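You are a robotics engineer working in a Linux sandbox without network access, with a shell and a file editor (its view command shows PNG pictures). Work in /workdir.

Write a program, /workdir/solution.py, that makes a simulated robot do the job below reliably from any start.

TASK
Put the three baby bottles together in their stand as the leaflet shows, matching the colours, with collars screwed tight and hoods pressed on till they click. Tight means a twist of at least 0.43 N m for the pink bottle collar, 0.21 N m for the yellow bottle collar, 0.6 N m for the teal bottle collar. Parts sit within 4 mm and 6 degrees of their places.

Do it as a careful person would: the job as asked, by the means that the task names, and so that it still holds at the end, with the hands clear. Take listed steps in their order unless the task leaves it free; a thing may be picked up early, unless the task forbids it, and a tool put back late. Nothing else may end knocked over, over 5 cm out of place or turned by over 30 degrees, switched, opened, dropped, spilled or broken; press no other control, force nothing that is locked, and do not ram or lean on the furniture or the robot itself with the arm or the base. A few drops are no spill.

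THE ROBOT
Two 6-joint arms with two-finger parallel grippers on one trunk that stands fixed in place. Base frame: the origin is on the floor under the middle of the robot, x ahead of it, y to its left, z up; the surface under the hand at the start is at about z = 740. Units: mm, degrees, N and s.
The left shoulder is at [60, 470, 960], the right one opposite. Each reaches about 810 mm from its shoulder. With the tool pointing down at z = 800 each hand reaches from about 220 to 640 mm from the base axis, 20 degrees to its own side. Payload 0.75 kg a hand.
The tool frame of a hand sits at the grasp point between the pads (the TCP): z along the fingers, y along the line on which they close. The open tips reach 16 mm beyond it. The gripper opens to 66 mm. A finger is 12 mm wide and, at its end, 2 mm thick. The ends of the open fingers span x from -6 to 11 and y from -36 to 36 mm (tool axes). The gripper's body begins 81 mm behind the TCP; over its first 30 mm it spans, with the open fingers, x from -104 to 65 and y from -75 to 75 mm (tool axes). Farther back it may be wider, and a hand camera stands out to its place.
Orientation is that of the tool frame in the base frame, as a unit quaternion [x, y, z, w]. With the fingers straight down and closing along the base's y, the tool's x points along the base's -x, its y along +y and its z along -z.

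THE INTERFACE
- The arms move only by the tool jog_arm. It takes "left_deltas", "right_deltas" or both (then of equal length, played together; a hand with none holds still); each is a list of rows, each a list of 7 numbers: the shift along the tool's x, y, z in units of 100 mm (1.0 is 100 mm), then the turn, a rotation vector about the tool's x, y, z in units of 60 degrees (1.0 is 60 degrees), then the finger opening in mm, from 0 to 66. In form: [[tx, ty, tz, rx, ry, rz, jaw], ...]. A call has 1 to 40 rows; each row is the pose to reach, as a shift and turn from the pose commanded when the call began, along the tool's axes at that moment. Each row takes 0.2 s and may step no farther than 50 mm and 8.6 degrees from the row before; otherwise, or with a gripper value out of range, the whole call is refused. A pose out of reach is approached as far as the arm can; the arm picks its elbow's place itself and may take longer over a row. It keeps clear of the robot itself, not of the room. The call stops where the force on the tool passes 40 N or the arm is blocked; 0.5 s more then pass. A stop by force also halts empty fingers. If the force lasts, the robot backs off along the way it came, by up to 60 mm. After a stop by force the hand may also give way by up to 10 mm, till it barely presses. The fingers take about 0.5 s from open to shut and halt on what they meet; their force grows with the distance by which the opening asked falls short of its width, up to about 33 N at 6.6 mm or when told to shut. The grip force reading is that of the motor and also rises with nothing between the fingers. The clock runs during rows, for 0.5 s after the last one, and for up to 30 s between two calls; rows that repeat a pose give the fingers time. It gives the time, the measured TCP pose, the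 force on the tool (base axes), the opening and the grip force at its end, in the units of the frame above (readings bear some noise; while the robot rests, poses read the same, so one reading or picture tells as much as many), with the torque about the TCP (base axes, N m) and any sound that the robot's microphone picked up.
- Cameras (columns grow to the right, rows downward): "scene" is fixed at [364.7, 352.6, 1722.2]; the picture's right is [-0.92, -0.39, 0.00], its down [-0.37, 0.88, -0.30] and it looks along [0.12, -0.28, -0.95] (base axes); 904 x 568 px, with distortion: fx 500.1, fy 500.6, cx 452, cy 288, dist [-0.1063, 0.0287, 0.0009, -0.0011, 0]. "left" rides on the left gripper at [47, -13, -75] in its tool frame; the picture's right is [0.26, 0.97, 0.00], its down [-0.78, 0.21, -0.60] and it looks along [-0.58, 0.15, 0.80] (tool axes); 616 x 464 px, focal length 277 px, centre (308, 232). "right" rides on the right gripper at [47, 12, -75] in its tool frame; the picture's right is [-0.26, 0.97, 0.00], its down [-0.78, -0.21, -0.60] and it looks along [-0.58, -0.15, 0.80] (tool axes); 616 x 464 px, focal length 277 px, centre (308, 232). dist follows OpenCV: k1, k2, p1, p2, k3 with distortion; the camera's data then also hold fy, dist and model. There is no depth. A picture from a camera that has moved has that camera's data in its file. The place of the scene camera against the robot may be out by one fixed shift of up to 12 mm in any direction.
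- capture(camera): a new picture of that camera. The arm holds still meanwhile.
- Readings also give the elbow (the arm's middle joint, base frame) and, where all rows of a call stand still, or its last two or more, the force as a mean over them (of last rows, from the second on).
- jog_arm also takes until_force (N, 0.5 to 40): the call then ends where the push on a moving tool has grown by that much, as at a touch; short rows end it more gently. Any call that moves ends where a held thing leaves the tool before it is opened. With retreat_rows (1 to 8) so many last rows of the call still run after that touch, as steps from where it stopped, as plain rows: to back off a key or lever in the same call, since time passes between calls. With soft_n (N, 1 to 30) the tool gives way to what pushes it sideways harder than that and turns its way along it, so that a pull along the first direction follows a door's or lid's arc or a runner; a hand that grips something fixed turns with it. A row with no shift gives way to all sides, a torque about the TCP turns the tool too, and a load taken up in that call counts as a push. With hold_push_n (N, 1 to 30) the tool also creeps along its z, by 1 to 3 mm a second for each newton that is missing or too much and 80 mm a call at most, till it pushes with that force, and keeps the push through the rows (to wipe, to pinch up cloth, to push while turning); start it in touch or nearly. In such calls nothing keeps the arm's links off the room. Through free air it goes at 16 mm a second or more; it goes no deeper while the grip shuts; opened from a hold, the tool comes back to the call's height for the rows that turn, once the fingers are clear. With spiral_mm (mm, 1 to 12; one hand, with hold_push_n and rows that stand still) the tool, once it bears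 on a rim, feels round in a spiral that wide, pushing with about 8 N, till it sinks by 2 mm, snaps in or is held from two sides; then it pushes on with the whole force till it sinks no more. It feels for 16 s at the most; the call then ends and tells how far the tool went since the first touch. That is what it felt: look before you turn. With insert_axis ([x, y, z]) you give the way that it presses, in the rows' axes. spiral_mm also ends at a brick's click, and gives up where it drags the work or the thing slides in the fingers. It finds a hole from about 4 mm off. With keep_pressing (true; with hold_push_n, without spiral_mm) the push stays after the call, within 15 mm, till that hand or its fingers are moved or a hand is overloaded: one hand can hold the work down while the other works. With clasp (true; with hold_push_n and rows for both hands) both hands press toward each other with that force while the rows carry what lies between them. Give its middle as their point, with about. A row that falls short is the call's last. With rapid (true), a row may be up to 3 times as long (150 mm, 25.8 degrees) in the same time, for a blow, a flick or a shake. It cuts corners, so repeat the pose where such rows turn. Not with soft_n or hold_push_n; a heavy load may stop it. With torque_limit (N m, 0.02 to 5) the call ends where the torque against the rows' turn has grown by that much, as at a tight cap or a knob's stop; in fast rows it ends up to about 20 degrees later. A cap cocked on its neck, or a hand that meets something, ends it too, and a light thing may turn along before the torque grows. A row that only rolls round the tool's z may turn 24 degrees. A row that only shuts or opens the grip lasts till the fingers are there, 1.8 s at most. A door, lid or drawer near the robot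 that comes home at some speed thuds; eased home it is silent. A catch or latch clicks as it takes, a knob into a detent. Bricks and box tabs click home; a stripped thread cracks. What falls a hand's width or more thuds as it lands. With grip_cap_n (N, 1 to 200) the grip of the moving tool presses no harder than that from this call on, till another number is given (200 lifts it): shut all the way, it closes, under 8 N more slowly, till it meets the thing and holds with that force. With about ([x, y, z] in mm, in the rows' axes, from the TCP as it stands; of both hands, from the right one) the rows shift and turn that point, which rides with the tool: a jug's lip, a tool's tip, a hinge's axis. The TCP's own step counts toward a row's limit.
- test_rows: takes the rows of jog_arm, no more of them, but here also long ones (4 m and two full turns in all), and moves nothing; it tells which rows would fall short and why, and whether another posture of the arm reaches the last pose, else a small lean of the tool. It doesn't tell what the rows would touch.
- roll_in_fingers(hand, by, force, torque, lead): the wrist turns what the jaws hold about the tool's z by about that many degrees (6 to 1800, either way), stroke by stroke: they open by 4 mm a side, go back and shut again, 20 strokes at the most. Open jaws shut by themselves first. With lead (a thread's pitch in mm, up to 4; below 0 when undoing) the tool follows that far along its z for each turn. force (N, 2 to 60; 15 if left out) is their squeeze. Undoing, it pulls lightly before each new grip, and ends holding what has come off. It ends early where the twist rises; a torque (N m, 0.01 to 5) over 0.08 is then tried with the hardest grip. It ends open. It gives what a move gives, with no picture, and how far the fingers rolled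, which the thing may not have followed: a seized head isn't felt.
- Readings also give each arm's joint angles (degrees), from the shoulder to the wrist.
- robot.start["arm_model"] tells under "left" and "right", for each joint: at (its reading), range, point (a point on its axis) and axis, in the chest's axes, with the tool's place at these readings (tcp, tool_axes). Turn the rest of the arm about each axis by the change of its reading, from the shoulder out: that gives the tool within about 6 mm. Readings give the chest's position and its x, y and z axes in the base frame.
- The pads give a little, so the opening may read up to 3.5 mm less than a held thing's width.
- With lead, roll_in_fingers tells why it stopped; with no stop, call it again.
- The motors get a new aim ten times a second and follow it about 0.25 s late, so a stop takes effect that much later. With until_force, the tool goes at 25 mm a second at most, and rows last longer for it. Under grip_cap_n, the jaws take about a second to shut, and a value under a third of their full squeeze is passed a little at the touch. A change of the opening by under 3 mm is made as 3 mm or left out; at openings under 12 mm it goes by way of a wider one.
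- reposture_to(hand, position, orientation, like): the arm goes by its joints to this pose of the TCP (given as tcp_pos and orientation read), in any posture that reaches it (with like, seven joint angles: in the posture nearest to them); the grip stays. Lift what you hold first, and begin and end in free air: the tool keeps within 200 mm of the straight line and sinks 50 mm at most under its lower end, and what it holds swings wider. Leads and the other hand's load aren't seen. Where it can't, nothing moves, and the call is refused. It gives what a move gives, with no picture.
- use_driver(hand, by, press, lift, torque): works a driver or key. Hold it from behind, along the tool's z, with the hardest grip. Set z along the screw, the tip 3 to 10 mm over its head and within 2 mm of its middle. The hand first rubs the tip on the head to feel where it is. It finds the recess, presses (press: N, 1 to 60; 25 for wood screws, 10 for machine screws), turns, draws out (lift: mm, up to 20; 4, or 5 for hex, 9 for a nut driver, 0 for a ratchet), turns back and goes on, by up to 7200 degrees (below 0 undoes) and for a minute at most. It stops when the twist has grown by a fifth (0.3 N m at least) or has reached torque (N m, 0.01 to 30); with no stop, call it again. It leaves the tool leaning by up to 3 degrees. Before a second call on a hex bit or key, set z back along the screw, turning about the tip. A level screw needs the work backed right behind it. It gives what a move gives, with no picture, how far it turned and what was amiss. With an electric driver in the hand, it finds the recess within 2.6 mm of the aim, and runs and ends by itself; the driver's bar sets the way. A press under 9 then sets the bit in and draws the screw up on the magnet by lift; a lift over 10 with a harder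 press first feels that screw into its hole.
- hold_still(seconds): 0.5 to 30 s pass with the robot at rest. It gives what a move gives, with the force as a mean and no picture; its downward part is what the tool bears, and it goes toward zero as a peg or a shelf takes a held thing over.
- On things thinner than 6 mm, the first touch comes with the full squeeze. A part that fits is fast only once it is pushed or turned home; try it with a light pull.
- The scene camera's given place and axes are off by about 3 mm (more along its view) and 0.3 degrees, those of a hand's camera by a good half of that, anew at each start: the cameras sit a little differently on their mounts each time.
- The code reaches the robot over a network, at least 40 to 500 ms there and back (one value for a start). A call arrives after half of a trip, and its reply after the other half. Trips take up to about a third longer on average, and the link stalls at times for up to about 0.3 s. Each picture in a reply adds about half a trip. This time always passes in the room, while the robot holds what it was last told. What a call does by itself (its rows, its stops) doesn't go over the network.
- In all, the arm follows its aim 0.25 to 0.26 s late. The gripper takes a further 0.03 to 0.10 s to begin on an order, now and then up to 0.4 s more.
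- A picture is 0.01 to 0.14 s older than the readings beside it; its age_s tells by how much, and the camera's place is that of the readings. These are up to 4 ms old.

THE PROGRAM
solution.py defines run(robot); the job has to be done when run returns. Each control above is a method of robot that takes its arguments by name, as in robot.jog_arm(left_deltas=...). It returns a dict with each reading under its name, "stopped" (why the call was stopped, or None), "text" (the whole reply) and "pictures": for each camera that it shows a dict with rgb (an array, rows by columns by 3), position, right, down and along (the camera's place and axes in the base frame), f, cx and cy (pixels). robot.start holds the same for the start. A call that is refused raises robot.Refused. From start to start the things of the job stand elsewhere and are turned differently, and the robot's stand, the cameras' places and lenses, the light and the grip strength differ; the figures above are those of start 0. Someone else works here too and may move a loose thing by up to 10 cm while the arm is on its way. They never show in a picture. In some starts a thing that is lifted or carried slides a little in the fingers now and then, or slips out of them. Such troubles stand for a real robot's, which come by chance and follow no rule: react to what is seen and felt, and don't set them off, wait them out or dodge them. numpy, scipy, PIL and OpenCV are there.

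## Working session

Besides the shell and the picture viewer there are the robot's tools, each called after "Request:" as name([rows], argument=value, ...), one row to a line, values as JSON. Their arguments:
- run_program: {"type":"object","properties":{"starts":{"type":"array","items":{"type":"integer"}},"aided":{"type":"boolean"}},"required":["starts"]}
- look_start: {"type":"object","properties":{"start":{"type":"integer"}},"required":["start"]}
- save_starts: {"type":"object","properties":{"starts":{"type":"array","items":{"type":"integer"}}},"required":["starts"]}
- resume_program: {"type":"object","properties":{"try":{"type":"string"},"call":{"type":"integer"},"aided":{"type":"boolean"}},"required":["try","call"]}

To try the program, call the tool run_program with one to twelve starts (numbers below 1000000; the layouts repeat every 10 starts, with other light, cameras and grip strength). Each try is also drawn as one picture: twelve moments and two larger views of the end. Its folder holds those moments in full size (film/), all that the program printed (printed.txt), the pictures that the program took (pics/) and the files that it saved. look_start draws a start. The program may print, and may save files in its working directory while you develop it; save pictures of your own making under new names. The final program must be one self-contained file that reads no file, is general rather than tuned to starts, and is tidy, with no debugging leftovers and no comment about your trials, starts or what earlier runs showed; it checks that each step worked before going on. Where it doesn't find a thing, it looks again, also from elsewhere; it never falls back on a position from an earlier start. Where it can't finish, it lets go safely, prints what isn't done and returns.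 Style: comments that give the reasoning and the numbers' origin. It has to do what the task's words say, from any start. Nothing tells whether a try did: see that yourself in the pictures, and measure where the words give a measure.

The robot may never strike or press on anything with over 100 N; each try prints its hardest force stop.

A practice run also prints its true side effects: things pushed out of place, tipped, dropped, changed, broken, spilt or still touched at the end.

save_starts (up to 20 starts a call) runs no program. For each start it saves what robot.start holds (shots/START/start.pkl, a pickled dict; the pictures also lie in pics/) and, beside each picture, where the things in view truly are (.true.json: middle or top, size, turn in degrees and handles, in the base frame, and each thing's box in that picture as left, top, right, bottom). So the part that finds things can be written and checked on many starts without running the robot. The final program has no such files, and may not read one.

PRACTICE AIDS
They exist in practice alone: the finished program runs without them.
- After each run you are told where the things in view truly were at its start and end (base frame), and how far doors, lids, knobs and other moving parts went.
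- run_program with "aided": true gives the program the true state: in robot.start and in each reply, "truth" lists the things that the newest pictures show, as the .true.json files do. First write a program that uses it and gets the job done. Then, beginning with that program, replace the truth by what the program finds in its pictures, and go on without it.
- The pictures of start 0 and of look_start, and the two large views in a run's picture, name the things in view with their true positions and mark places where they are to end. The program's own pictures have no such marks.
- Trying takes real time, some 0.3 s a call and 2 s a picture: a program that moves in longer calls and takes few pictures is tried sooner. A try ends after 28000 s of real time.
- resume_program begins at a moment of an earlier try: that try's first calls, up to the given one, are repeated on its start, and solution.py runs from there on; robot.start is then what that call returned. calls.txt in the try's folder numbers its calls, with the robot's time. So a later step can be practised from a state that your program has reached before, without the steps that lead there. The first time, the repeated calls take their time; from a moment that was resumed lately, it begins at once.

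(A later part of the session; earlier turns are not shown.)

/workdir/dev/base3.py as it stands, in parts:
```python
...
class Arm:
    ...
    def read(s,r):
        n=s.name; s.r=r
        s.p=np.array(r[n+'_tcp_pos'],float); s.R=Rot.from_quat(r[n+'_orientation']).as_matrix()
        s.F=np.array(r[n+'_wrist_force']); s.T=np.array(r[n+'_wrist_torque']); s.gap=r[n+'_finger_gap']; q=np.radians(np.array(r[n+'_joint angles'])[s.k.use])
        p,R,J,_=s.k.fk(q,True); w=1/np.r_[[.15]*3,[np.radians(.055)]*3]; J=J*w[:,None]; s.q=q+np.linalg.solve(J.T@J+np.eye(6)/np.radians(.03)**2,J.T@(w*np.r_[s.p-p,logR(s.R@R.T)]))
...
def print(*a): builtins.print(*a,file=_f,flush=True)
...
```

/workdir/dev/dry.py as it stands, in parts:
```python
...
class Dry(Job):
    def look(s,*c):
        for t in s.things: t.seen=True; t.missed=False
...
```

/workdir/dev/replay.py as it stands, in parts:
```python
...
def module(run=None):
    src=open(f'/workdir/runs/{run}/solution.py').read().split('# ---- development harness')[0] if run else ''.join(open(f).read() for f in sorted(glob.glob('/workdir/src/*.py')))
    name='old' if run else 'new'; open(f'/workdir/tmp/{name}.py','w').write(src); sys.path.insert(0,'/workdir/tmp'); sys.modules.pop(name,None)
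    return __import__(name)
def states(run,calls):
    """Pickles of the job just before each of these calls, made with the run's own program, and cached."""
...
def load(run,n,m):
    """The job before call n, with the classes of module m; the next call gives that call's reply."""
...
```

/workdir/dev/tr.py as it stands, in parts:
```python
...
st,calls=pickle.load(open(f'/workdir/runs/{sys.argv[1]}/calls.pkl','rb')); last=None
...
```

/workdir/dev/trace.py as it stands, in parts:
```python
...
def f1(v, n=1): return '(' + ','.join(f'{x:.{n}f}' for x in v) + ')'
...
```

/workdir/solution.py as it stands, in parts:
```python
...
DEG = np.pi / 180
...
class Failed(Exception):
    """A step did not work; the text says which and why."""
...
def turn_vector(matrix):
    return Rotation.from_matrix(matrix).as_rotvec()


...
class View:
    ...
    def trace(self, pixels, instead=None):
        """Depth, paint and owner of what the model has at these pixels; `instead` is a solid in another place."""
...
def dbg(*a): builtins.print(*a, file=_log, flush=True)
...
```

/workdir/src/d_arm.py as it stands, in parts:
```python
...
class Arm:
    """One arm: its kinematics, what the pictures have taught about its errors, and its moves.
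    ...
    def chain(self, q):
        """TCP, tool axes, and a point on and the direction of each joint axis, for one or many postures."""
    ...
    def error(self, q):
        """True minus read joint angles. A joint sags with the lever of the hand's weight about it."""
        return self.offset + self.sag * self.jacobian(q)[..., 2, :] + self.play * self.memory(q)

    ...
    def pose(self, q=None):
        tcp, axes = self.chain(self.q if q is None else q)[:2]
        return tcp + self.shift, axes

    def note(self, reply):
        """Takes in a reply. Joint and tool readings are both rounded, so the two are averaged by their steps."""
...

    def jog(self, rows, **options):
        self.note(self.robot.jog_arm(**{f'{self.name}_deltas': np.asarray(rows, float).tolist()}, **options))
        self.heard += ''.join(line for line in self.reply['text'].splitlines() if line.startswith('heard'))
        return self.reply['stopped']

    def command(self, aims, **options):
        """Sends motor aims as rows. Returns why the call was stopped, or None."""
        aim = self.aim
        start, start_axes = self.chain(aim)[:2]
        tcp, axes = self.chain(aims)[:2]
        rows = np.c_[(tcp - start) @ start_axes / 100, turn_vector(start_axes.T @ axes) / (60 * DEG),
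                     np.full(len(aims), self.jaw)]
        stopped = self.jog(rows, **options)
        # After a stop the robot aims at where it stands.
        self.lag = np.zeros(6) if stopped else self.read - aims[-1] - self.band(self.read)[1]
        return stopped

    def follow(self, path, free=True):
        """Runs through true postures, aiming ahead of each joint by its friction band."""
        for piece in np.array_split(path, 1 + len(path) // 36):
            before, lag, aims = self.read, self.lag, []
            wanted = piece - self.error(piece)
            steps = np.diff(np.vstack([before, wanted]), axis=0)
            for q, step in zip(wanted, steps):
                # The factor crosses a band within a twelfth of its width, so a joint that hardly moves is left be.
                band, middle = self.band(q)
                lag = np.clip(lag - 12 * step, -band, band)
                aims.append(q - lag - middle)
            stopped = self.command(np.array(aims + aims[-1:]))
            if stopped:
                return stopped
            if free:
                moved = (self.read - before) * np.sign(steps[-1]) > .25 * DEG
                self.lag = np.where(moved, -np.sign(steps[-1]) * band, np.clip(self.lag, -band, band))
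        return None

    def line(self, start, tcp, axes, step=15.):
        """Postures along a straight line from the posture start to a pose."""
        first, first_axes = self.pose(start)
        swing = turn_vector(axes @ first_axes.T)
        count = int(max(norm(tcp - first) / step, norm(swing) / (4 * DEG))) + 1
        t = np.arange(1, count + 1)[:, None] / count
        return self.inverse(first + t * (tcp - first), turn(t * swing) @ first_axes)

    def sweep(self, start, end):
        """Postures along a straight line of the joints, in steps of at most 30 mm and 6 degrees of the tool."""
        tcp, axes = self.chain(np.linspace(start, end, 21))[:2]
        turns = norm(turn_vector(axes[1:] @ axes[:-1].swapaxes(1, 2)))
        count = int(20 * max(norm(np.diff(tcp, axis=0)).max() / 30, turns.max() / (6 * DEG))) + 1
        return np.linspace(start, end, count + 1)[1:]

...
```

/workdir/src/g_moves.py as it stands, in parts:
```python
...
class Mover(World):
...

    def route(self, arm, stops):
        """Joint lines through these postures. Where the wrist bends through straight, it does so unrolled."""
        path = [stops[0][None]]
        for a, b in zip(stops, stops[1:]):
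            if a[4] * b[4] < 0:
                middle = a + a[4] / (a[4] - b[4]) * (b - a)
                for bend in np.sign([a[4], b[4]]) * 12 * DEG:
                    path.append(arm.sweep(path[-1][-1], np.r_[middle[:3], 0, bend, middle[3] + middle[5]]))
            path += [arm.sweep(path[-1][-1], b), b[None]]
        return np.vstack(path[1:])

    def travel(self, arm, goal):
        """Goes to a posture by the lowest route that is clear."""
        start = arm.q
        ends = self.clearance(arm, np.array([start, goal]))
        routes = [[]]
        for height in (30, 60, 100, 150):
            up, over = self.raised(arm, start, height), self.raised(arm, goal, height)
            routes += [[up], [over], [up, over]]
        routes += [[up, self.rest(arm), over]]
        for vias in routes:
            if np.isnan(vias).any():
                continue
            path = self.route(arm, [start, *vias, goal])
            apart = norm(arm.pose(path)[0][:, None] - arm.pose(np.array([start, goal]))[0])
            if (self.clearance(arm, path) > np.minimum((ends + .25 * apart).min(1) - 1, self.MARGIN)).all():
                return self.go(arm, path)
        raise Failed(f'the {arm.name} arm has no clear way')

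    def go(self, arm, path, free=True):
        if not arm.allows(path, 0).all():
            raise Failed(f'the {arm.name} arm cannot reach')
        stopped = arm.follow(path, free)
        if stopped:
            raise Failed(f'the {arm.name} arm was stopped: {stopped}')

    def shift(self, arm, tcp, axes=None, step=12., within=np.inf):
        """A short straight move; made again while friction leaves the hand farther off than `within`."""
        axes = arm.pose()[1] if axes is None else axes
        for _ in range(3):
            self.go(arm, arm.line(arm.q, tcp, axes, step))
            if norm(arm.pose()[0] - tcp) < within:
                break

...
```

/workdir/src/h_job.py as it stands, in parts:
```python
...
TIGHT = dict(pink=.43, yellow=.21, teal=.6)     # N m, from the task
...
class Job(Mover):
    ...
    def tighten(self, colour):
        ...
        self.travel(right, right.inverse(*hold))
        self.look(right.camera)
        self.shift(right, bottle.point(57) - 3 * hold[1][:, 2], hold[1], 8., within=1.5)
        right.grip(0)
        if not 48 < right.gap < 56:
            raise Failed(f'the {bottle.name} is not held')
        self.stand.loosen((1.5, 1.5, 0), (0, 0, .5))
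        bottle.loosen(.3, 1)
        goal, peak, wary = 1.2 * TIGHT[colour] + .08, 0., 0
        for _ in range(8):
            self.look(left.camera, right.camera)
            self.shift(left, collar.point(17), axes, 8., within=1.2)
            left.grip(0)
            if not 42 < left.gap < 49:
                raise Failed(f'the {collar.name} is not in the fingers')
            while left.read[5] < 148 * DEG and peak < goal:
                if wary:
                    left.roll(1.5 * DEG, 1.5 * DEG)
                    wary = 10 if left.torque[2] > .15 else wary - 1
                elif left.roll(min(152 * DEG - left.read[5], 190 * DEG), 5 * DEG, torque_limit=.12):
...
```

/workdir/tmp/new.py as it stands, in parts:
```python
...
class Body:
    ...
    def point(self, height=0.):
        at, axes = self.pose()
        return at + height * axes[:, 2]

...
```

```bash
cd /workdir; cat dev/build.sh dev/harness.py dev/trace.py dev/lg.sh dev/tr.py dev/replay.py; ls runs | tail -20; ls dev
```

```text
cd /workdir; if [ "$1" = final ]; then cat src/*.py > solution.py; else cat src/*.py dev/harness.py dev/trace.py > solution.py; fi; python3 -m py_compile solution.py
# ---- development harness (not part of the final program)
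import pickle, builtins, time, traceback
np.set_printoptions(suppress=True, linewidth=220, precision=1)
_log = open('log.txt', 'w')
def dbg(*a): builtins.print(*a, file=_log, flush=True)
class Spy:
    def __init__(s, robot):
        s._r = robot; s.start = robot.start; s.Refused = robot.Refused; s.calls = []; s.n = 0; s.last = robot.start; s.truth = None
    def __getattr__(s, name):
        def call(**kw):
            r = getattr(s._r, name)(**kw); s.n += 1
            keep = dict(r)
            if r.get('pictures'): keep['pictures'] = {k: {**v, 'rgb': cv2.imencode('.png', v['rgb'])[1]} for k, v in r['pictures'].items()}; s.truth = r.get('truth')
            if name != 'capture': s.last = r
            s.calls.append((name, kw, keep)); return r
        return call
_run = run
def run(robot):
    spy = Spy(robot); globals()['SPY'] = spy
    try: _run(spy)
    except BaseException: dbg(traceback.format_exc()); raise
    finally: pickle.dump((robot.start, spy.calls), open('calls.pkl', 'wb'))
# ---- development tracing (not part of the final program)
import os
os.makedirs('ov', exist_ok=True)
def short(th): return ''.join(w[0] for w in th.name.split()) if ' ' in th.name else th.name[:2]
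def f1(v, n=1): return '(' + ','.join(f'{x:.{n}f}' for x in v) + ')'
def truth_of(th, tr):
    c = [t for t in tr or [] if (th.name.split()[-1] == t['name'].split()[-1]) and (th.paint not in COLOURS or th.paint in t['name'])]
    mid = th.pose()[0] + th.pose()[1] @ th.shape.middle
    return min(c, key=lambda t: norm(np.array(t['centre']) - mid)) if c else None
def overlay(view):
    im = np.clip(view.rgb, 0, 255).astype(np.uint8).copy()
    for th, f in view.fits.items():
        if not f: continue
        at, ax = th.pose(); u = view.project(at + f.points @ ax.T); e = abs(np.sum((f.pixels - u) * f.normals, 1))
        for p, ok in zip(u, (e < 1.2) & (f.sure > .3)):
            if abs(p).max() < 3000: cv2.circle(im, tuple((p * 8).astype(int).tolist()), 6, (0, 255, 0) if ok else (255, 0, 0), -1, shift=3)
        if abs(u).max() < 3000: cv2.putText(im, f'{f.quality:.2f}', tuple(u.mean(0).astype(int).tolist()), 0, .4, (0, 0, 255), 1)
    return im
_study = World.study
def study(s, camera, *a, **k):
    t0 = time.process_time(); view = _study(s, camera, *a, **k)
    out = []
    for th, f in view.fits.items():
        if not f: continue
        w = f"{short(th)}:{f.quality:.2f}".replace('0.', '.') + ('' if getattr(f, 'good', 1) else f'!{f.extent:.0f}/{f.surprise:.0f}')
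        if th.name != 'finger' and th.known:
            t = truth_of(th, SPY.truth)
            if t:
                at, ax = th.pose(); e = at + ax @ th.shape.middle - t['centre']; tilt = np.arccos(np.clip(ax[2, 2], -1, 1)) / DEG
                if th in FOCUS or th.parent in s.arms or norm(e) > 5: w += f1(e) + (f'<{tilt:.1f}/{t["tilt"]}>' if max(tilt, t['tilt']) > 1.5 else '')
        out.append(w)
    dbg(f'#{SPY.n} look {camera.name} {time.process_time() - t0:.1f}s', ' '.join(out))
    cv2.imwrite(f'ov/{SPY.n:03d}.jpg', overlay(view)[..., ::-1], [1, 88])
    return view
World.study = study
FOCUS = []
_jog = Arm.jog
def jog(s, rows, **o):
    r = _jog(s, rows, **o); at, ax = s.pose()
    heard = ' '.join(l for l in s.reply['text'].splitlines() if l.startswith('heard'))
    dbg(f'#{SPY.n} {s.name[0].upper()} t={s.reply["clock"]:.0f} n={len(rows)} {f1(at)} q6={s.read[5] / DEG:.0f} F{f1(s.force, 0)} T{f1(s.torque, 2)} gap {s.gap:.1f}', o or '', r or '', heard, 'RTz %.2f' % s.reply['right_wrist_torque'][2] if s.name == 'left' and 48 < s.reply['right_finger_gap'] < 56 else '')
    return r
Arm.jog = jog
def traced(name):
    f = getattr(Job, name)
    def g(s, *a, **k):
        things = [x for x in a if isinstance(x, Thing)] + [x.held for x in a if isinstance(x, Arm) and x.held]
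        things += [d[x] for x in a if isinstance(x, str) and x in COLOURS for d in (s.bottles, s.collars, s.hoods)]
        old = FOCUS[:]; FOCUS[:] = things + [s.stand]
        dbg(f'== {name}', *[getattr(x, 'name', x) for x in a if not isinstance(x, (np.ndarray, dict))], *[t.name for t in things[-1:]], f'#{SPY.n}')
        try: return f(s, *a, **k)
        except Failed as e: dbg('!! FAILED', name, e); raise
        finally: FOCUS[:] = old
    setattr(Job, name, g)
for _n in ('survey', 'bring_stand', 'take', 'put', 'tighten', 'press', 'watch', 'recover', 'find', 'check', 'let_go', 'set_upright'):
    if hasattr(Job, _n): traced(_n)
# lg.sh run from to : the log between two call numbers
awk -v a=$2 -v b=$3 '{ if ($1 ~ /^#/) n=substr($1,2)+0; if (n>=a && n<=b) print }' /workdir/runs/$1/log.txt | sed -E 's/ (tr|fi):(1\.00|\.[6-9][0-9])( |$)/ /g; s/ (tr|fi):(1\.00|\.[6-9][0-9])( |$)/ /g; s/ [a-z]+:[.0-9]+![0-9]?[0-9]\/[0-9]+//g; s/\{.grip_cap_n.: ([0-9]+)\}/cap\1/; s/ +/ /g' | cut -c1-${4:-220}
import pickle,sys
st,calls=pickle.load(open(f'/workdir/runs/{sys.argv[1]}/calls.pkl','rb')); last=None
for n in range(int(sys.argv[2]),int(sys.argv[3])+1):
    nm,k,r=calls[n-1]
    s=[([int(x) for x in t['centre']],t['tilt'],[int(x) for x in t['foot_top_z']],int(t['yaw'])) for key in sys.argv[4:] for t in r['truth'] if key in t['name']]
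    if s!=last: print(n,nm[:3],*s)
    last=s
# replays a run's replies through its own (or the current) program up to a call; gives the job as it stood before that call
import pickle,sys,glob,time,cv2,numpy as np,types,os
np.set_printoptions(suppress=True,precision=2,linewidth=220)
class Stop(BaseException): pass
def decode(r):
    r=dict(r)
    if r.get('pictures'): r['pictures']={k:{**v,'rgb':cv2.imdecode(v['rgb'],1)} for k,v in r['pictures'].items()}
    return r
class Tape:
    class Refused(Exception): pass
    def __init__(s,run): s.start,s.calls=pickle.load(open(f'/workdir/runs/{run}/calls.pkl','rb')); s.n=0; s.stop=10**9; s.hook=None
    def __getattr__(s,name):
        def call(**kw):
            if s.n>=min(s.stop-1,len(s.calls)): raise Stop
            nm,k,r=s.calls[s.n]
            if nm!=name or kw.get('camera')!=k.get('camera'): print('deviates at',s.n+1); raise Stop
            s.n+=1
            if s.hook: s.hook(s.n)
            return decode(r)
        return call
def module(run=None):
    src=open(f'/workdir/runs/{run}/solution.py').read().split('# ---- development harness')[0] if run else ''.join(open(f).read() for f in sorted(glob.glob('/workdir/src/*.py')))
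    name='old' if run else 'new'; open(f'/workdir/tmp/{name}.py','w').write(src); sys.path.insert(0,'/workdir/tmp'); sys.modules.pop(name,None)
    return __import__(name)
def states(run,calls):
    """Pickles of the job just before each of these calls, made with the run's own program, and cached."""
    path=lambda n:f'/workdir/runs/{run}/state{n}.pkl'
    need=[n for n in calls if not os.path.exists(path(n))]
    if need:
        m=module(run); tape=Tape(run); tape.stop=max(need)+1; job=m.Job(tape)
        class P(pickle.Pickler):
            def persistent_id(s,o): return 'tape' if o is tape else 'TABLE' if o is m.TABLE else 'PLATFORM' if o is m.PLATFORM else None
        def hook(n):
            if n in need:
                with open(path(n),'wb') as f: P(f).dump(job)
        tape.hook=hook
        try: job.run()
        except (Stop,m.Failed): pass
def load(run,n,m):
    """The job before call n, with the classes of module m; the next call gives that call's reply."""
    states(run,[n]); tape=Tape(run); tape.n=n-1
    class U(pickle.Unpickler):
        def persistent_load(s,k): return tape if k=='tape' else getattr(m,k)
        def find_class(s,mod,name): return getattr(m,name) if mod=='old' else super().find_class(mod,name)
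    job=U(open(f'/workdir/runs/{run}/state{n}.pkl','rb')).load()
    for a in job.arms:
        a.errors=a.errors.copy(); a.offset,a.sag,a.play,a.shift=np.split(a.errors,[6,12,18])
    return job
def camera(job,n):
    return {'scene':job.overhead,'left':job.left.camera,'right':job.right.camera}[job.robot.calls[n-1][1]['camera']]
def draw(view,fits,sc=1):
    im=cv2.resize(np.clip(view.rgb,0,255).astype(np.uint8),None,fx=sc,fy=sc,interpolation=cv2.INTER_CUBIC)
    for th,f in fits.items():
        if not f: continue
        at,ax=f.pose; u=view.project(at+f.points@ax.T); e=abs(np.sum((f.pixels-u)*f.normals,1))
        for p,ok in zip(u,(e<1.2)&(f.sure>.3)): cv2.circle(im,tuple((((p+.5)*sc-.5)*8).astype(int).tolist()),8,(0,255,0) if ok else (255,0,0),-1,shift=3)
        cv2.putText(im,f'{f.quality:.2f}',tuple((u.mean(0)*sc).astype(int).tolist()),0,.4,(0,0,255),1)
    return im
010_start0
011_start0
012_start0
013_start0
014_start1
014_start10
014_start2
014_start3
014_start4
014_start5
014_start6
014_start7
014_start8
014_start9
015_start0
016_start0
017_start0
017_start1
018_start0
018_start1
all10.sh
b_arm_old.py
base0.py
base1.py
base2.py
base3.py
build.sh
bundle.py
col1.py
dry.py
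dry10.sh
e1.py
e10.py
e2.py
e3.py
e4.py
e5.py
e6.py
e7.py
e8.py
e9.py
fing.py
fingfit.py
harness.py
kin.py
lag.py
layouts.py
lg.sh
masks.pkl
mont.py
moves.py
off.py
poses0.pkl
replay.py
s1.py
tr.py
trace.py
vis0.py
weak.py
```

```bash
cd /workdir; grep -n "ph" runs/018_start1/log.txt | cut -c1-260 | tail -40
```

```text
43:#38 look left 0.5s fi:.89 fi:1.00 tb:.64(-2.1,-2.7,0.4) yc:1.00 tc:.97 st:.99(-1.2,-2.4,-0.1) ph:1.00 yh:.96 tr:1.00
46:#41 look left 0.5s fi:.93 fi:1.00 tb:.65(-1.7,-2.1,0.7) yc:.99 st:1.00(-1.1,-2.4,-0.1) tc:.98 pc:1.00 ph:.98 tr:.86 yh:1.00!9/1
51:#46 look left 0.4s fi:.88 fi:1.00 tb:.70(-1.7,-2.8,0.3) yc:.99 st:1.00(-1.1,-2.4,-0.2) tc:.96 pc:1.00 tr:.71 ph:.99!17/0 yh:1.00!10/1
56:#51 look left 0.4s fi:.87 fi:1.00 tb:.65(-1.7,-2.6,0.8) yc:.99 st:1.00(-1.0,-2.5,-0.2) tc:.97 ph:.99 pc:1.00 tr:.91 yh:.98!18/1
69:#64 look left 0.4s fi:.88 fi:1.00 yc:.99 tb:.90(-1.0,-3.6,-2.8)<1.5/0> ph:.98 pc:.98 st:.66(-0.9,-2.5,-0.2) tc:.98 tr:1.00 yh:.97!13/1
81:#74 look left 0.3s fi:.87 fi:1.00 pb:.65(-1.2,-2.2,-0.1)<1.6/1> st:1.00(-1.0,-2.5,-0.2) ph:.97
85:#78 look left 0.3s fi:.85 fi:.95 st:.77(-1.0,-2.4,-0.2) pb:.67(-1.9,-1.9,0.0)<0.1/2> ph:.98
93:#86 look left 0.3s fi:.98 fi:.90 pb:.78(-2.2,-2.2,-0.8) st:.76(-1.0,-2.4,-0.2) ph:.93
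97:#90 look left 0.5s fi:1.00 fi:.98 st:.91(-1.0,-2.4,-0.2) pb:.85(-2.1,-2.1,0.4) yc:.97 tr:.79 ph:.95 tc:.98 yh:1.00 th:.96 pc:.93 tb:.94
134:#125 look left 0.5s fi:.96 fi:.83 yb:.82(-1.0,-3.3,-1.0) st:.87(-0.9,-2.3,-0.2) pb:.75 tb:.92 tc:.99 yh:.97 th:.89 tr:.83 ph:.02!16/0
148:#136 look left 0.4s te:.80(-0.6,-3.5,-2.3)<2.3/1> yc:.98 st:.87(-1.0,-2.3,-0.2) yb:.81(-1.1,-3.0,-0.9) tb:.93 ph:.77 pc:.96 tr:.75
152:#140 look left 0.3s te:.76(-0.2,-3.6,-1.1) yc:.99 st:.89(-1.0,-2.3,-0.2) yb:.76(-1.2,-2.9,-0.9) tb:.94 ph:.73 pc:.95 tr:.69
156:#144 look left 0.4s te:.76(-0.0,-3.5,-1.9) yc:.99 st:.85(-1.0,-2.3,-0.2) yb:.82(-1.3,-2.7,-1.0) tb:.93 tr:.69 pc:.95 ph:.73
160:#148 look left 0.5s fi:1.00 fi:.86 te:.96(-1.0,-3.4,-0.7) yb:.87(-1.3,-2.6,-0.9) tb:.92 yc:.95 pc:.93 tc:.98 st:.93(-1.0,-2.3,-0.2) tr:.89 th:.98 ph:1.00
172:#158 look left 0.4s yc:.98 te:.78(-0.0,-4.3,-1.9)<1.6/1> tc:.98 yh:.92 tb:.78(-1.5,-2.7,-0.9) ph:1.00 st:1.00(-1.0,-2.3,-0.2) tr:.74 pc:.99!22/0 th:.98!10/0
175:#161 look left 0.4s yc:.99 te:.79(0.3,-3.4,-1.7) tc:.98 tb:.80(-1.5,-2.7,-0.9) yh:.62 st:.93(-1.0,-2.3,-0.2) ph:.98 tr:.65
179:#165 look left 0.3s yc:.99 te:.78(0.5,-3.6,-2.1)<1.8/0> tc:.98 tb:.79(-1.5,-2.7,-1.0) st:.94(-1.1,-2.3,-0.2) yh:.74 ph:.99 tr:.85
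183:#169 look left 0.4s fi:1.00 fi:.95 yc:.98 te:.97(-1.1,-3.2,-1.1) tc:.98 ph:.98 tb:.83(-1.5,-2.7,-1.0) tr:.98 yh:.99 st:1.00(-1.1,-2.3,-0.2) pc:.92 tr:1.00!18/0
195:#179 look left 0.4s te:.94 te:.71(-1.7,-3.6,-0.4)<6.2/1> yc:.98 yb:.66 tc:.98 yh:.99 tr:.81 th:.92 ph:.99 pc:.91 st:.99(-1.1,-2.3,-0.2) pb:.00!0/1(-2.0,-2.3,-0.5)
199:#183 look left 0.5s te:.76(-1.4,-4.0,-0.2)<0.8/7> te:.91 yb:.76 yc:.97 tc:.98 pb:.55!61/1(-2.0,-2.3,-0.5) th:.89 st:1.00(-1.1,-2.3,-0.3) tr:.86 yh:.99 ph:1.00!8/0
208:#192 look left 0.6s fi:.87 yb:.76 te:.96 pb:.89(-2.1,-2.3,-0.5) te:.98(-1.5,-4.0,-1.4)<1.7/0> tb:.96 st:.99(-1.1,-2.3,-0.3) yc:.98 pc:.95 te:.98 tr:.80 tc:.85 th:.97 ph:.98 yh:.99!14/0
223:#204 look left 0.7s fi:.99 fi:1.00!24/0 st:1.00(-1.2,-2.2,-0.2) pc:.91(-1.1,-3.5,0.4) yb:.89 te:.94 tb:.90 te:.88 te:.97 pb:.92(-2.1,-2.1,-0.5) tr:.83 ph:.96 yh:.96 yc:.96 th:.97 tc:.98
227:#208 look left 0.7s fi:.99 fi:1.00!24/0 st:1.00(-1.1,-2.2,-0.2) pc:.94(-2.3,-4.5,-1.9) yb:.90 tb:.90 te:.89 te:.97 pb:.91(-2.1,-2.1,-0.5) tr:.82 te:.54!63/1 yh:.94 yc:.96 th:.98 tc:.98 ph:.99
232:#213 look left 0.7s fi:.99 fi:1.00!24/0 st:1.00(-1.1,-2.1,-0.2) pc:.97(-1.7,-3.1,-0.2)<2.1/3> yb:.90 tb:.90 te:.87 te:.97 pb:.91(-1.0,-4.0,-0.5) tr:.82 yh:.95 yc:.96 th:.98 tc:.98 te:.32!41/1(-0.4,-6.0,-1.6)<2.0/1> ph:.94
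235:#216 look left 0.7s fi:.99 fi:1.00!24/0 st:1.00(-1.1,-2.1,-0.3) pc:.96(-1.2,-2.8,-0.2) yb:.90 tb:.91 te:.88 te:.98 pb:.91(-2.0,-2.0,-0.5) te:.45!69/0 tr:.82 yh:.93 yc:.97 th:.99 tc:.98 ph:.98
241:#222 look left 0.6s fi:.99 st:1.00(-1.1,-2.1,-0.3) pc:.91(-2.0,-3.5,0.3) yb:.90 tb:.90 te:.87 te:.98 pb:.93(-2.0,-3.0,-0.4) tr:.82 yh:.93 te:.22!55/1(-5.3,-4.7,-1.5)<2.2/1> yc:.97 th:.98 tc:.98 ph:.96
245:#226 look left 0.7s fi:.99 fi:1.00!24/0 st:1.00(-1.1,-2.1,-0.2) pc:.94(-1.0,-2.7,-0.2) yb:.90 tb:.90 te:.88 te:.97 pb:.92(-1.1,-3.0,-0.5) tr:.85 ph:.96 yh:.91 te:.97 yc:.96 th:.98 tc:.98
248:#228 look right 0.7s fi:.68 fi:1.00 yc:.79(-0.8,-2.7,0.2) tc:.95 st:.91(-1.2,-2.1,-0.2) tr:.97 yb:.77 tb:.94 yh:.90 ph:1.00 te:.96 te:.85 pb:.72 pc:.98 tr:1.00(238.7,508.5,-0.7)
250:#230 look right 0.5s fi:.63 fi:1.00 yc:.76(-0.9,-2.8,0.2) tc:.93 st:.93(-1.2,-2.1,-0.2) yb:.88 tb:.94 tr:1.00 pb:.81 tr:1.00(238.7,508.5,-0.7) ph:1.00
257:#236 look left 0.6s fi:.99 fi:1.00 st:.95(-1.2,-2.1,-0.2) pc:.91 yb:.95(-1.4,-2.6,-0.7) yc:.91(-1.3,-3.4,-0.0) tb:.91 te:.88 te:.98 pb:.95 te:.93 th:.97 tc:.98 ph:.95 tr:.73
260:#239 look left 0.5s fi:.99 fi:1.00!24/0 st:.93(-1.2,-2.1,-0.2) pc:.90 yb:.95(-1.4,-2.6,-0.7) yc:.95(-0.8,-3.3,-0.3) tb:.91 te:.98 pb:.95 te:.94 tr:.79 te:.92 th:.99 tc:.97 yh:1.00!22/0 ph:.91!17/1
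264:#243 look left 0.6s fi:.99 st:.95(-1.2,-2.1,-0.2) pc:.91 yb:.95(-0.4,-3.6,-0.7) tb:.91 te:.98 yc:.95(-1.5,-2.8,0.2) pb:.95 te:.89 tr:.79 te:.68 th:.99 tc:.97 yh:1.00!23/1 ph:.69!4/0
268:#247 look left 0.6s fi:.99 fi:1.00!24/0 st:1.00(-1.1,-2.1,-0.2) pc:.87 yc:.93(-0.7,-2.8,-0.1) yb:.91(-0.4,-3.6,-0.7) tb:.90 te:.97 pb:.94 tr:.83 ph:.98 yh:.98 te:.90 th:.98 te:.70 tc:.94
280:#257 look left 0.6s fi:.99 fi:1.00 st:1.00(-1.2,-2.1,-0.2) pc:.93 yc:.92 yb:.93 tb:.90(-1.7,-2.6,-0.9) te:.92 pb:.94 tc:.97(-1.4,-3.4,0.9) tr:.85 ph:.99 yh:.97 te:.98 th:.98 te:.75
283:#260 look left 0.6s fi:.99 fi:1.00 st:1.00(-1.2,-2.1,-0.2) pc:.93 yc:.92 yb:.93 tb:.90(-1.7,-2.7,-0.9) tc:.95(-1.2,-3.2,0.2) pb:.95 ph:.98 yh:.95 te:.98 te:.50!49/0 tr:.93 te:.76 th:1.00!5/0
289:#266 look left 0.7s fi:.99 fi:1.00 st:1.00(-1.2,-2.1,-0.2) pc:.93 yc:.92 yb:.92 tb:.91(-1.7,-3.6,-1.9) pb:.95 tc:.77(-1.5,-4.1,-0.5) ph:.97 te:.96 te:.79 yh:.94 tr:.85 te:.93
293:#270 look left 0.7s fi:.99 fi:1.00 st:.99(-1.2,-2.1,-0.2) pc:.93 yc:.92 yb:.91 tb:.92(-0.7,-3.6,-0.9) tc:.91(-0.2,-3.2,-0.4) pb:.95 ph:.99 tr:.90 yh:.97 te:.96 te:.73 th:.95 te:.96
334:#310 look left 0.5s fi:.97 pc:.91(-2.5,-3.1,0.2) yc:.95 yb:.86 tb:.88 pb:.75(-1.8,-3.1,-0.5) te:.99 te:.82 st:.91(-2.6,-2.7,-0.2) tc:1.00 tr:1.00 ph:.92(-1.6,-3.6,0.5)
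383:#358 look left 0.8s fi:.84 fi:.92 tc:.93 yc:.90(-2.1,-3.7,-0.7) tb:.72 pb:.80 pc:.91 yb:.77(-1.9,-3.0,-0.9) te:.94 tr:1.00 te:.93 st:.77(-2.7,-3.0,-0.3) ph:.96
441:#415 look left 0.8s fi:1.00 fi:.84 tc:.88(-2.0,-3.2,-0.8) yc:.95 yb:.84 pb:.67 st:.62(-2.7,-2.7,-0.3) tb:.29!96/1(-3.1,-2.7,-0.9) te:.92 th:.96(-1.3,-2.8,0.4) te:.77 tr:.95 ph:1.00
```

```bash
cd /workdir; tail -22 runs/018_start1/log.txt | cut -c1-300; grep -n "look right" runs/018_start1/log.txt | tail -22 | cut -c1-260
```

```text
#402 L t=713 n=1 (434.8,73.1,871.1) q6=49 F(5,-5,3) T(0.14,0.32,0.25) gap 45.5    RTz -0.12
#403 L t=714 n=1 (434.6,73.2,871.2) q6=51 F(-5,6,-4) T(-0.17,-0.17,0.22) gap 45.5    RTz -0.32
#404 L t=715 n=1 (434.5,73.4,871.3) q6=52 F(3,-4,2) T(0.10,0.19,0.31) gap 45.5    RTz -0.22
#405 L t=716 n=1 (434.7,73.2,871.3) q6=52 F(6,-5,2) T(0.15,0.28,0.48) gap 45.5    RTz -0.39
#406 L t=716 n=1 (434.9,73.3,871.2) q6=53 F(-5,5,-3) T(-0.28,-0.23,0.65) gap 45.5    RTz -0.60
#407 L t=717 n=1 (434.7,73.2,871.0) q6=57 F(-1,1,-2) T(0.16,0.12,0.14) gap 45.5    RTz -0.17
#408 L t=718 n=1 (434.7,73.3,871.1) q6=57 F(-3,2,0) T(-0.03,0.05,0.38) gap 45.5    RTz -0.29
#409 L t=719 n=1 (434.8,73.2,871.0) q6=57 F(0,-0,2) T(0.04,0.14,0.66) gap 45.5    RTz -0.58
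#410 L t=720 n=1 (435.1,73.7,871.1) q6=59 F(-4,4,-3) T(-0.24,-0.20,0.74) gap 45.5    RTz -0.68
#411 L t=720 n=1 (435.2,73.9,871.1) q6=60 F(-2,0,-0) T(0.09,0.09,0.80) gap 45.5    RTz -0.70
#412 L t=722 n=3 (435.4,74.1,871.3) q6=64 F(-2,3,-0) T(0.02,0.10,0.00) gap 62.4 {'grip_cap_n': 200}   RTz -0.02
#413 L t=723 n=6 (433.7,71.4,919.6) q6=63 F(1,0,-4) T(-0.07,-0.16,-0.01) gap 62.4    RTz -0.06
#414 R t=725 n=3 (431.9,69.9,804.1) q6=29 F(1,1,0) T(-0.17,-0.02,-0.01) gap 65.8 {'grip_cap_n': 200}   
#415 look left 0.8s fi:1.00 fi:.84 tc:.88(-2.0,-3.2,-0.8) yc:.95 yb:.84 pb:.67 st:.62(-2.7,-2.7,-0.3) tb:.29!96/1(-3.1,-2.7,-0.9) te:.92 th:.96(-1.3,-2.8,0.4) te:.77 tr:.95 ph:1.00
#416 look right 0.6s fi:.82 fi:1.00 tb:.47!257/2(-3.3,-2.6,-0.9) tc:.77(-2.4,-2.9,-0.6) te:.37!16/1 yb:.00!0/2
#417 R t=729 n=8 (415.9,-0.7,835.8) q6=27 F(5,5,-7) T(-0.16,0.04,-0.10) gap 65.8    
== watch left #417
#418 L t=732 n=14 (311.6,295.6,1038.0) q6=87 F(6,-1,2) T(0.06,0.12,-0.13) gap 66.0    
== take right pink hood pink hood #418
#419 R t=737 n=33 (477.3,-141.5,875.7) q6=-50 F(2,3,-4) T(0.06,-0.13,0.05) gap 65.8    
#420 look right 0.2s fi:.98 fi:.89 tr:1.00 tr:1.00(238.5,508.4,-0.6)
!! FAILED take the pink hood is not where it was
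271:#249 look right 0.4s fi:.93 fi:.72 tc:.88(-1.2,-3.7,-0.0) tb:.88 tr:1.00 th:.67 st:.77(-1.2,-2.1,-0.2) yh:.89 tr:1.00(238.8,508.5,-0.6) te:.97
273:#251 look right 0.4s fi:.90 fi:.77 tc:.88(-1.3,-3.7,-0.0) tb:.92 st:.87(-1.2,-2.1,-0.2) yh:.97 tr:1.00(238.8,508.5,-0.6) tr:.97
279:#256 look right 0.3s fi:.76 fi:.99 tc:.93(-1.5,-3.5,1.1) te:.97 tr:.90 tb:.00!0/1(-1.7,-2.6,-0.9)
282:#259 look right 0.3s fi:.80 fi:1.00 tc:.90(-1.2,-3.3,0.2) yc:.86 tb:.68(-1.7,-2.7,-0.9) tr:1.00 te:.80 st:.81(-1.2,-2.1,-0.2)
288:#265 look right 0.4s fi:.87 fi:1.00 tc:.86(-1.6,-4.2,-0.5) tb:.68(-1.7,-3.6,-1.9) te:.79 tr:1.00 yc:.79 st:.84(-1.2,-2.1,-0.2) yb:.00!0/0
292:#269 look right 0.4s fi:1.00 fi:.93 tc:.94(-0.1,-3.1,-0.5) yc:.79 tb:.68(-0.7,-3.6,-0.9) tr:1.00 te:.75 te:.93 st:.83(-1.2,-2.1,-0.2)
298:#274 look right 1.0s fi:.89 fi:.70 yb:.88 pb:.82(-1.2,-3.0,-0.4) pc:.83(-1.2,-2.9,0.3) st:.49!91/1(-1.2,-2.1,-0.2) tb:.89 te:.64 tr:1.00(238.7,508.4,-0.6) tc:.76
303:#279 look right 0.5s fi:.76 fi:.63!24/0 pb:.38!254/1(-1.8,-2.5,-0.3) pc:.45!151/1(-1.4,-2.1,0.3) yb:.00!0/0
312:#288 look right 0.5s fi:.85 fi:.51!24/0 pb:.39!254/1(-1.5,-2.8,-0.3) pc:.64(-2.2,-2.9,-0.1) yb:.00!0/1
322:#298 look right 0.7s fi:.84 fi:.62!24/0 pb:.37!256/1(-2.4,-3.8,-1.3) pc:.70(-1.7,-3.5,-1.5) yb:.00!0/1
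335:#311 look right 0.5s fi:.85 fi:.00!30/0 pb:.43!257/3(-1.5,-2.9,-0.5) pc:.65(-2.1,-2.8,0.2) yc:.07!41/0 yb:.00!0/0
341:#316 look right 0.5s fi:1.00 fi:.81 pb:.85 tb:.91 yb:.91(-1.8,-4.0,-0.7) st:.93(-2.4,-2.7,-0.3) yc:.87(-1.9,-3.3,0.0) tr:.99(238.8,508.4,-0.6) pc:.81 te:.88
346:#321 look right 0.8s fi:.74 fi:.94 yb:.47!253/2(-3.1,-3.6,-0.8) yc:.39!168/1(-2.9,-3.0,-0.1) pb:.00!0/0 tb:.00!0/1
356:#331 look right 0.7s fi:.88 fi:.75 yb:.45!256/2(-2.1,-4.8,-2.8) yc:.65(-1.8,-4.0,-0.8) pb:.00!0/1(-0.6,-5.4,-0.3) tb:.00!0/1
366:#341 look right 0.5s fi:.73 fi:.96 yb:.47!255/2(-1.4,-4.4,-1.8) yc:.71(-1.3,-3.9,-0.7) pb:.00!0/1(-0.9,-5.1,-0.2) tb:.00!0/0
384:#359 look right 0.7s fi:.73 fi:.94 yb:.50!259/2(-2.2,-2.8,-0.8) yc:.44!210/2(-2.4,-3.4,-0.6) tc:.61 te:.79!16/1 pb:.00!0/2 tb:.00!0/1
390:#364 look right 0.6s fi:1.00 fi:.71 tb:.91(-1.7,-3.3,-0.9) yb:.90 tc:.90(-1.3,-2.9,-0.3) tr:1.00 st:.96(-3.0,-2.7,-0.3) yc:.99 pc:.97 te:.66 pb:.69
395:#369 look right 0.4s fi:.95 fi:.99 tb:.42!256/3(-2.5,-3.2,-0.8) tc:.73(-2.5,-2.7,-0.3) yb:.00!0/1
403:#377 look right 0.6s fi:.92 fi:1.00 tb:.44!253/3(-2.8,-3.1,-0.9) tc:.78(-2.7,-3.0,-0.7) yb:.00!0/0
413:#387 look right 0.6s fi:.96 fi:1.00 tb:.43!253/3(-1.9,-3.8,-1.8) tc:.76(-1.3,-2.9,-1.5) yb:.00!0/0
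442:#416 look right 0.6s fi:.82 fi:1.00 tb:.47!257/2(-3.3,-2.6,-0.9) tc:.77(-2.4,-2.9,-0.6) te:.37!16/1 yb:.00!0/2
448:#420 look right 0.2s fi:.98 fi:.89 tr:1.00 tr:1.00(238.5,508.4,-0.6)
```

```bash
cd /workdir; export OMP_NUM_THREADS=1; python3 dev/tr.py 018_start1 405 420 "pink hood" "yellow hood" "teal hood"; cat > dev/q1.py <<'E'
import sys; sys.path.insert(0,'dev')
from replay import *
run='018_start1'
states(run,[415,416,417,419,420])
m=module()
for n in (415,416,417,419,420):
    j=load(run,n,m)
    print(n,[(c,j.hoods[c].point().round(0)) for c in m.COLOURS], j.right.pose()[0])
nm,k,r=j.robot.calls[418]
print(np.array(k['right_deltas'])[[0,10,20,-3,-2,-1]], r['text'][:900])
E
time python3 dev/q1.py
```

```text
405 jog
deviates at 350
deviates at 350Traceback (most recent call last):
  File "/workdir/dev/q1.py", line 7, in <module>
    j=load(run,n,m)
  File "/workdir/dev/replay.py", line 45, in load
    job=U(open(f'/workdir/runs/{run}/state{n}.pkl','rb')).load()
          ~~~~^^^^^^^^^^^^^^^^^^^^^^^^^^^^^^^^^^^^^^^^^^
FileNotFoundError: [Errno 2] No such file or directory: '/workdir/runs/018_start1/state415.pkl'

real	3m56.656s
user	3m1.402s
sys	0m1.579s
```

```bash
cd /workdir; export OMP_NUM_THREADS=1; cat > dev/q1.py <<'E'
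import pickle,numpy as np
st,calls=pickle.load(open('runs/018_start1/calls.pkl','rb'))
for n in (1,310,358,415,420):
    print(n,[(t['name'],[int(x) for x in t['centre']]) for t in calls[n-1][2]['truth'] if 'hood' in t['name']])
nm,k,r=calls[418]
print(np.array(k['right_deltas'])[[0,10,20,-3,-2,-1]].round(2), r['text'][:700])
E
python3 dev/q1.py
```

```text
1 [('pink bottle hood', [337, -160, 766]), ('yellow bottle hood', [420, -176, 766]), ('teal bottle hood', [504, -192, 766])]
310 [('pink bottle hood', [337, -160, 766]), ('yellow bottle hood', [420, -176, 766]), ('teal bottle hood', [504, -192, 766])]
358 [('pink bottle hood', [337, -160, 766]), ('yellow bottle hood', [420, -176, 766]), ('teal bottle hood', [504, -192, 766])]
415 [('pink bottle hood', [337, -160, 766]), ('yellow bottle hood', [420, -176, 766]), ('teal bottle hood', [504, -192, 766])]
420 [('pink bottle hood', [337, -160, 766]), ('yellow bottle hood', [420, -176, 766]), ('teal bottle hood', [504, -192, 766])]
[[-1.90e-01  1.00e-02 -3.00e-02 -0.00e+00  0.00e+00  1.00e-02  6.40e+01]
 [-7.30e-01 -9.20e-01 -7.30e-01  4.80e-01  2.30e-01 -2.80e-01  6.40e+01]
 [ 1.30e-01 -6.50e-01 -1.59e+00  3.70e-01  8.70e-01 -1.70e-01  6.40e+01]
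 [ 6.70e-01  3.40e-01 -1.96e+00 -1.10e-01  9.60e-01 -1.40e-01  6.40e+01]
 [ 6.70e-01  3.40e-01 -1.96e+00 -1.10e-01  9.60e-01 -1.40e-01  6.40e+01]
 [ 6.70e-01  3.40e-01 -1.96e+00 -1.10e-01  9.60e-01 -1.40e-01  6.40e+01]] clock: 736.9
left_tcp_pos: [308.9, 298.1, 1027.7]
left_orientation: [0.613, 0.708, -0.21, 0.28]
left_wrist_force: [5.1, -1.8, 0.6]
left_wrist_torque: [0.07, 0.13, -0.14]
left_finger_gap: 66.0
left_grip_force: 0.0
left_joint angles: [11.2, -23.2, 0.0, 128.8, 42.5, 62.9, -86.8]
left_elbow: [-2.0, 482.0, 1258.9]
right_tcp_pos: [475.1, -132.8, 881.4]
right_orientation: [-0.531, 0.74, 0.022, 0.411]
right_wrist_force: [2.3, 3.2, -4.3]
right_wrist_torque: [0.06, -0.13, 0.05]
right_finger_gap: 65.8
right_grip_force: 0.1
right_joint angles: [39.3, 21.4, 0.0, 111.5, 17.8, -1.5, -50.1]
right_elbow: [187.9, -366.1, 1218.0]
right hand out of reach, approached as far as the arm can: row 18 (row 18: the ar
```

View /workdir/runs/018_start1/ov/415.jpg

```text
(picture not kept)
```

```bash
cd /workdir; export OMP_NUM_THREADS=1; cat > dev/q1.py <<'E'
import pickle,numpy as np
st,calls=pickle.load(open('runs/018_start1/calls.pkl','rb'))
nm,k,r=calls[418]
print(r['text'][690:]); print(r['stopped'], r.keys())
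print(calls[416][2]['right_joint angles'])
print(st['arm_model']['right']['range'], st['arm_model']['right']['at'])
import glob
for f in sorted(glob.glob('runs/*/calls.pkl')):
    st,calls=pickle.load(open(f,'rb'))
    for i,(nm,k,r) in enumerate(calls):
        if 'out of reach' in r['text']: print(f,i+1,r['left_joint angles'] if 'left_deltas' in k else r['right_joint angles'], r['text'][r['text'].index('out of reach'):][:200].replace('\n',' | '))
E
python3 dev/q1.py
```

```text
18: the arm can't take that pose from this posture; short by 4.0 mm and 1.0 degrees)
right joints allow a turn about the tool's z of: [280.0, -150.0]
chest position: [0.0, -0.0, 960.1]
chest axes: [[1.0, 0.0, 0.0], [0.0, 1.0, 0.0], [0.0, 0.0, 1.0]]
None dict_keys(['stopped', 'text', 'clock', 'left_tcp_pos', 'left_orientation', 'left_wrist_force', 'left_wrist_torque', 'left_finger_gap', 'left_grip_force', 'left_joint angles', 'left_elbow', 'right_tcp_pos', 'right_orientation', 'right_wrist_force', 'right_wrist_torque', 'right_finger_gap', 'right_grip_force', 'right_joint angles', 'right_elbow', 'right hand out of reach, approached as far as the arm can', "right joints allow a turn about the tool's z of", 'chest position', 'chest axes', 'truth', 'pictures'])
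[42.4, 45.7, 0.0, 100.8, -47.8, -55.1, 27.3]
[[-175.0, 175.0], [-104.0, 70.0], [0.0, 0.0], [2.0, 178.0], [-175.0, 175.0], [-105.0, 126.0], [-175.0, 175.0]] [60.56, 16.76, 0.0, 68.15, 0.06, 95.89, 60.57]
runs/018_start1/calls.pkl 419 [39.3, 21.4, 0.0, 111.5, 17.8, -1.5, -50.1] out of reach, approached as far as the arm can: row 18 (row 18: the arm can't take that pose from this posture; short by 4.0 mm and 1.0 degrees) | right joints allow a turn about the tool's z of: [280.0
```

```bash
cd /workdir; python3 - <<'E'
import re
p='src/d_arm.py'; s=open(p).read()
a=s.index("    def jog(self, rows"); b=s.index("    def line(self, start")
s=s[:a]+'''    def jog(self, rows, **options):
        """Returns why the call ended early, or None."""
        self.note(self.robot.jog_arm(**{f'{self.name}_deltas': np.asarray(rows, float).tolist()}, **options))
        self.heard += ''.join(line for line in self.reply['text'].splitlines() if line.startswith('heard'))
        return self.reply['stopped'] or ('out of reach' if 'out of reach' in self.reply['text'] else None)

    def command(self, aims, **options):
        """Sends motor aims as rows. Returns why the call ended early, or None."""
        start, start_axes = self.chain(self.aim)[:2]
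        tcp, axes = self.chain(aims)[:2]
        rows = np.c_[(tcp - start) @ start_axes / 100, turn_vector(start_axes.T @ axes) / (60 * DEG),
                     np.full(len(aims), self.jaw)]
        stopped = self.jog(rows, **options)
        # After a stop the robot aims at where it stands.
        self.lag = np.zeros(6) if stopped else self.read - aims[-1] - self.band(self.read)[1]
        return stopped

    def follow(self, path, free=True):
        """Runs through true postures, aiming ahead of each joint by its friction band."""
        before, lag, aims = self.read, self.lag, [self.aim]
        wanted = path - self.error(path)
        steps = np.diff(np.vstack([before, wanted]), axis=0)
        for q, step in zip(wanted, steps):
            # The factor crosses a band within a twelfth of its width, so a joint that hardly moves is left be.
            band, middle = self.band(q)
            lag = np.clip(lag - 12 * step, -band, band)
            aims.extend(self.sweep(aims[-1], q - lag - middle, 1.35))
        for piece in np.array_split(aims[1:] + aims[-1:], 1 + len(aims) // 40):
            stopped = self.command(piece)
            if stopped:
                return stopped
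        if free:
            moved = (self.read - before) * np.sign(steps[-1]) > .25 * DEG
            self.lag = np.where(moved, -np.sign(steps[-1]) * band, np.clip(self.lag, -band, band))
        return None

    def leap(self, q):
        """Goes to a near posture by the joints; rows, being poses, cannot steer a wrist that is straight."""
        aim = q - self.error(q) - self.band(q)[1]
        tcp, axes = self.chain(aim)[:2]
        like = np.zeros(7)
        like[self.used] = np.degrees(self.sign * (aim - self.zero))
        self.note(self.robot.reposture_to(hand=self.name, position=tcp.tolist(), like=like.tolist(),
                                          orientation=Rotation.from_matrix(axes).as_quat().tolist()))
        self.lag = self.read - aim - self.band(self.read)[1]
        return self.reply['stopped']

'''+s[b:]
s=s.replace('''    def sweep(self, start, end):
        """Postures along a straight line of the joints, in steps of at most 30 mm and 6 degrees of the tool."""''','''    def sweep(self, start, end, size=1.):
        """Postures along a straight line of the joints; steps of size 1 take the tool up to 30 mm and 6 degrees."""''')
s=s.replace("count = int(20 * max(","count = int(20 / size * max(")
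open(p,'w').write(s)

p='src/g_moves.py'; s=open(p).read()
a=s.index("    def route(self"); b=s.index("    def travel(self")
s=s[:a]+s[b:]
s=s.replace("            path = self.route(arm, [start, *vias, goal])\n","            path = np.vstack([arm.sweep(a, b) for a, b in zip([start, *vias], [*vias, goal])] + [goal])\n")
s=s.replace('''        stopped = arm.follow(path, free)
        if stopped:
            raise Failed(f'the {arm.name} arm was stopped: {stopped}')
''','''        while len(path):
            bent = np.r_[abs(path[:-1, 4]) > 10 * DEG, True]
            count = np.argmin(np.r_[bent, False]) or np.argmax(bent) + 1
            stopped = arm.follow(path[:count], free) if bent[0] else arm.leap(path[count - 1])
            if stopped:
                raise Failed(f'the {arm.name} arm was stopped: {stopped}')
            path = path[count:]
''')
open(p,'w').write(s)

p='src/h_job.py'; s=open(p).read()
s=s.replace('''            self.look(left.camera, right.camera)
            self.shift(left, collar.point(17), axes, 8., within=1.2)''','''            self.look(left.camera)
            self.shift(left, collar.point(17), axes, 8., within=2.)''')
s=s.replace("goal, peak, wary = 1.2 * TIGHT[colour] + .08, 0., 0","goal, peak, wary = TIGHT[colour] + .22, 0., 0")
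s=s.replace('''        self.look(left.camera, right.camera)
        self.shift(right, *hold)''','''        self.look(left.camera)
        self.shift(right, *hold)''')
open(p,'w').write(s)
p='dev/trace.py'; s=open(p).read()
s+='''_leap = Arm.leap
def leap(s, q):
    r = _leap(s, q); dbg(f'#{SPY.n} {s.name[0].upper()} leap t={s.reply["clock"]:.0f} {f1(s.pose()[0])} dq', f1((s.q - q) / DEG), r or ''); return r
Arm.leap = leap
'''
open(p,'w').write(s)
E
sh dev/build.sh; grep -n "TIGHT\[" solution.py; cat dev/dry10.sh; sed -n 1,60p dev/dry.py
```

```text
1405:        goal, peak, wary = TIGHT[colour] + .22, 0., 0
cd /workdir; export OMP_NUM_THREADS=1; (python3 dev/dry.py 0,1,2,3,4 > tmp/o1 2>&1 & sleep 1; python3 dev/dry.py 5,6,7,8,9 > tmp/o2 2>&1; wait; cat tmp/o1 tmp/o2)
# dry run of the planning: perfect arm, perfect eyes
import sys; sys.path.insert(0,'/workdir/dev')
from off import *
from layouts import load
class Dry(Job):
    def look(s,*c):
        for t in s.things: t.seen=True; t.missed=False
def dry(n,verbose=False):
    st,_=pickle.load(open(f'/workdir/runs/014_start{n or 10}/calls.pkl','rb')); j=Dry(Fake(st)); tr=load(n); stat=dict(rows=0)
    for th in j.things:
        t=[t for t in tr if th.name.split()[-1]==t['name'].split()[-1] and (th.paint not in COLOURS or th.paint in t['name'])][0]; tr.remove(t)
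        th.put(None,[*t['centre'][:2],t['foot_top_z'][0]],about_z(t['yaw']*DEG),0,0); th.known=True
    j.labels=np.eye(3)*3
    for a in j.arms:
        def follow(path,free=True,a=a): a.read=path[-1].copy(); stat['rows']+=len(path); a.gap=a.gap if a.held else a.jaw
        def grip(jaw,force=200,a=a):
            a.jaw=a.gap=jaw
            if jaw==0:
                th=min([t for t in j.things if t.kind!='tray'],key=lambda t:t.shape.distance(((a.pose()[0]+8*a.pose()[1][:,2]-t.point())@t.pose()[1])[None])[0]); a.gap=dict(stand=14,bottle=53,teat=18,collar=46,hood=44)[th.kind]
        def roll(ang,step,a=a,**o): a.read=a.read+np.eye(6)[5]*ang; a.torque=np.array([0,0,1.]); return 'x'
        def command(aims,a=a,**o): a.heard='snap'
        a.follow,a.grip,a.roll,a.command=follow,grip,roll,command
    for name in('bring_stand','take','put','tighten','press','watch'):
        def wrapd(*x,f=getattr(j,name),name=name):
            t0=time.time(); r0=stat['rows']; th=x[0].held if name=='put' else x[1] if name=='take' else None; f(*x)
            a=x[0] if x and isinstance(x[0],Arm) else j.left
            if verbose: print(f'  {name} {th.name if th else ""} {time.time()-t0:.1f}s rows {stat["rows"]-r0}',(a.q/DEG).round(),'tilt',round(np.arccos(-a.pose()[1][2,2])/DEG))
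            if name=='bring_stand': print(n,'stand',j.stand.point(),round(heading(j.stand.axes[:,0])/DEG),end=' ' if not verbose else '\n')
        setattr(j,name,wrapd)
    t0=time.time()
    try: j.run(); print(n,'ok',stat,f'{time.time()-t0:.0f}s')
    except Failed as e: print(n,'FAILED',e)
if __name__=='__main__':
    for n in sys.argv[1].split(','): dry(int(n),len(sys.argv)>2)
```

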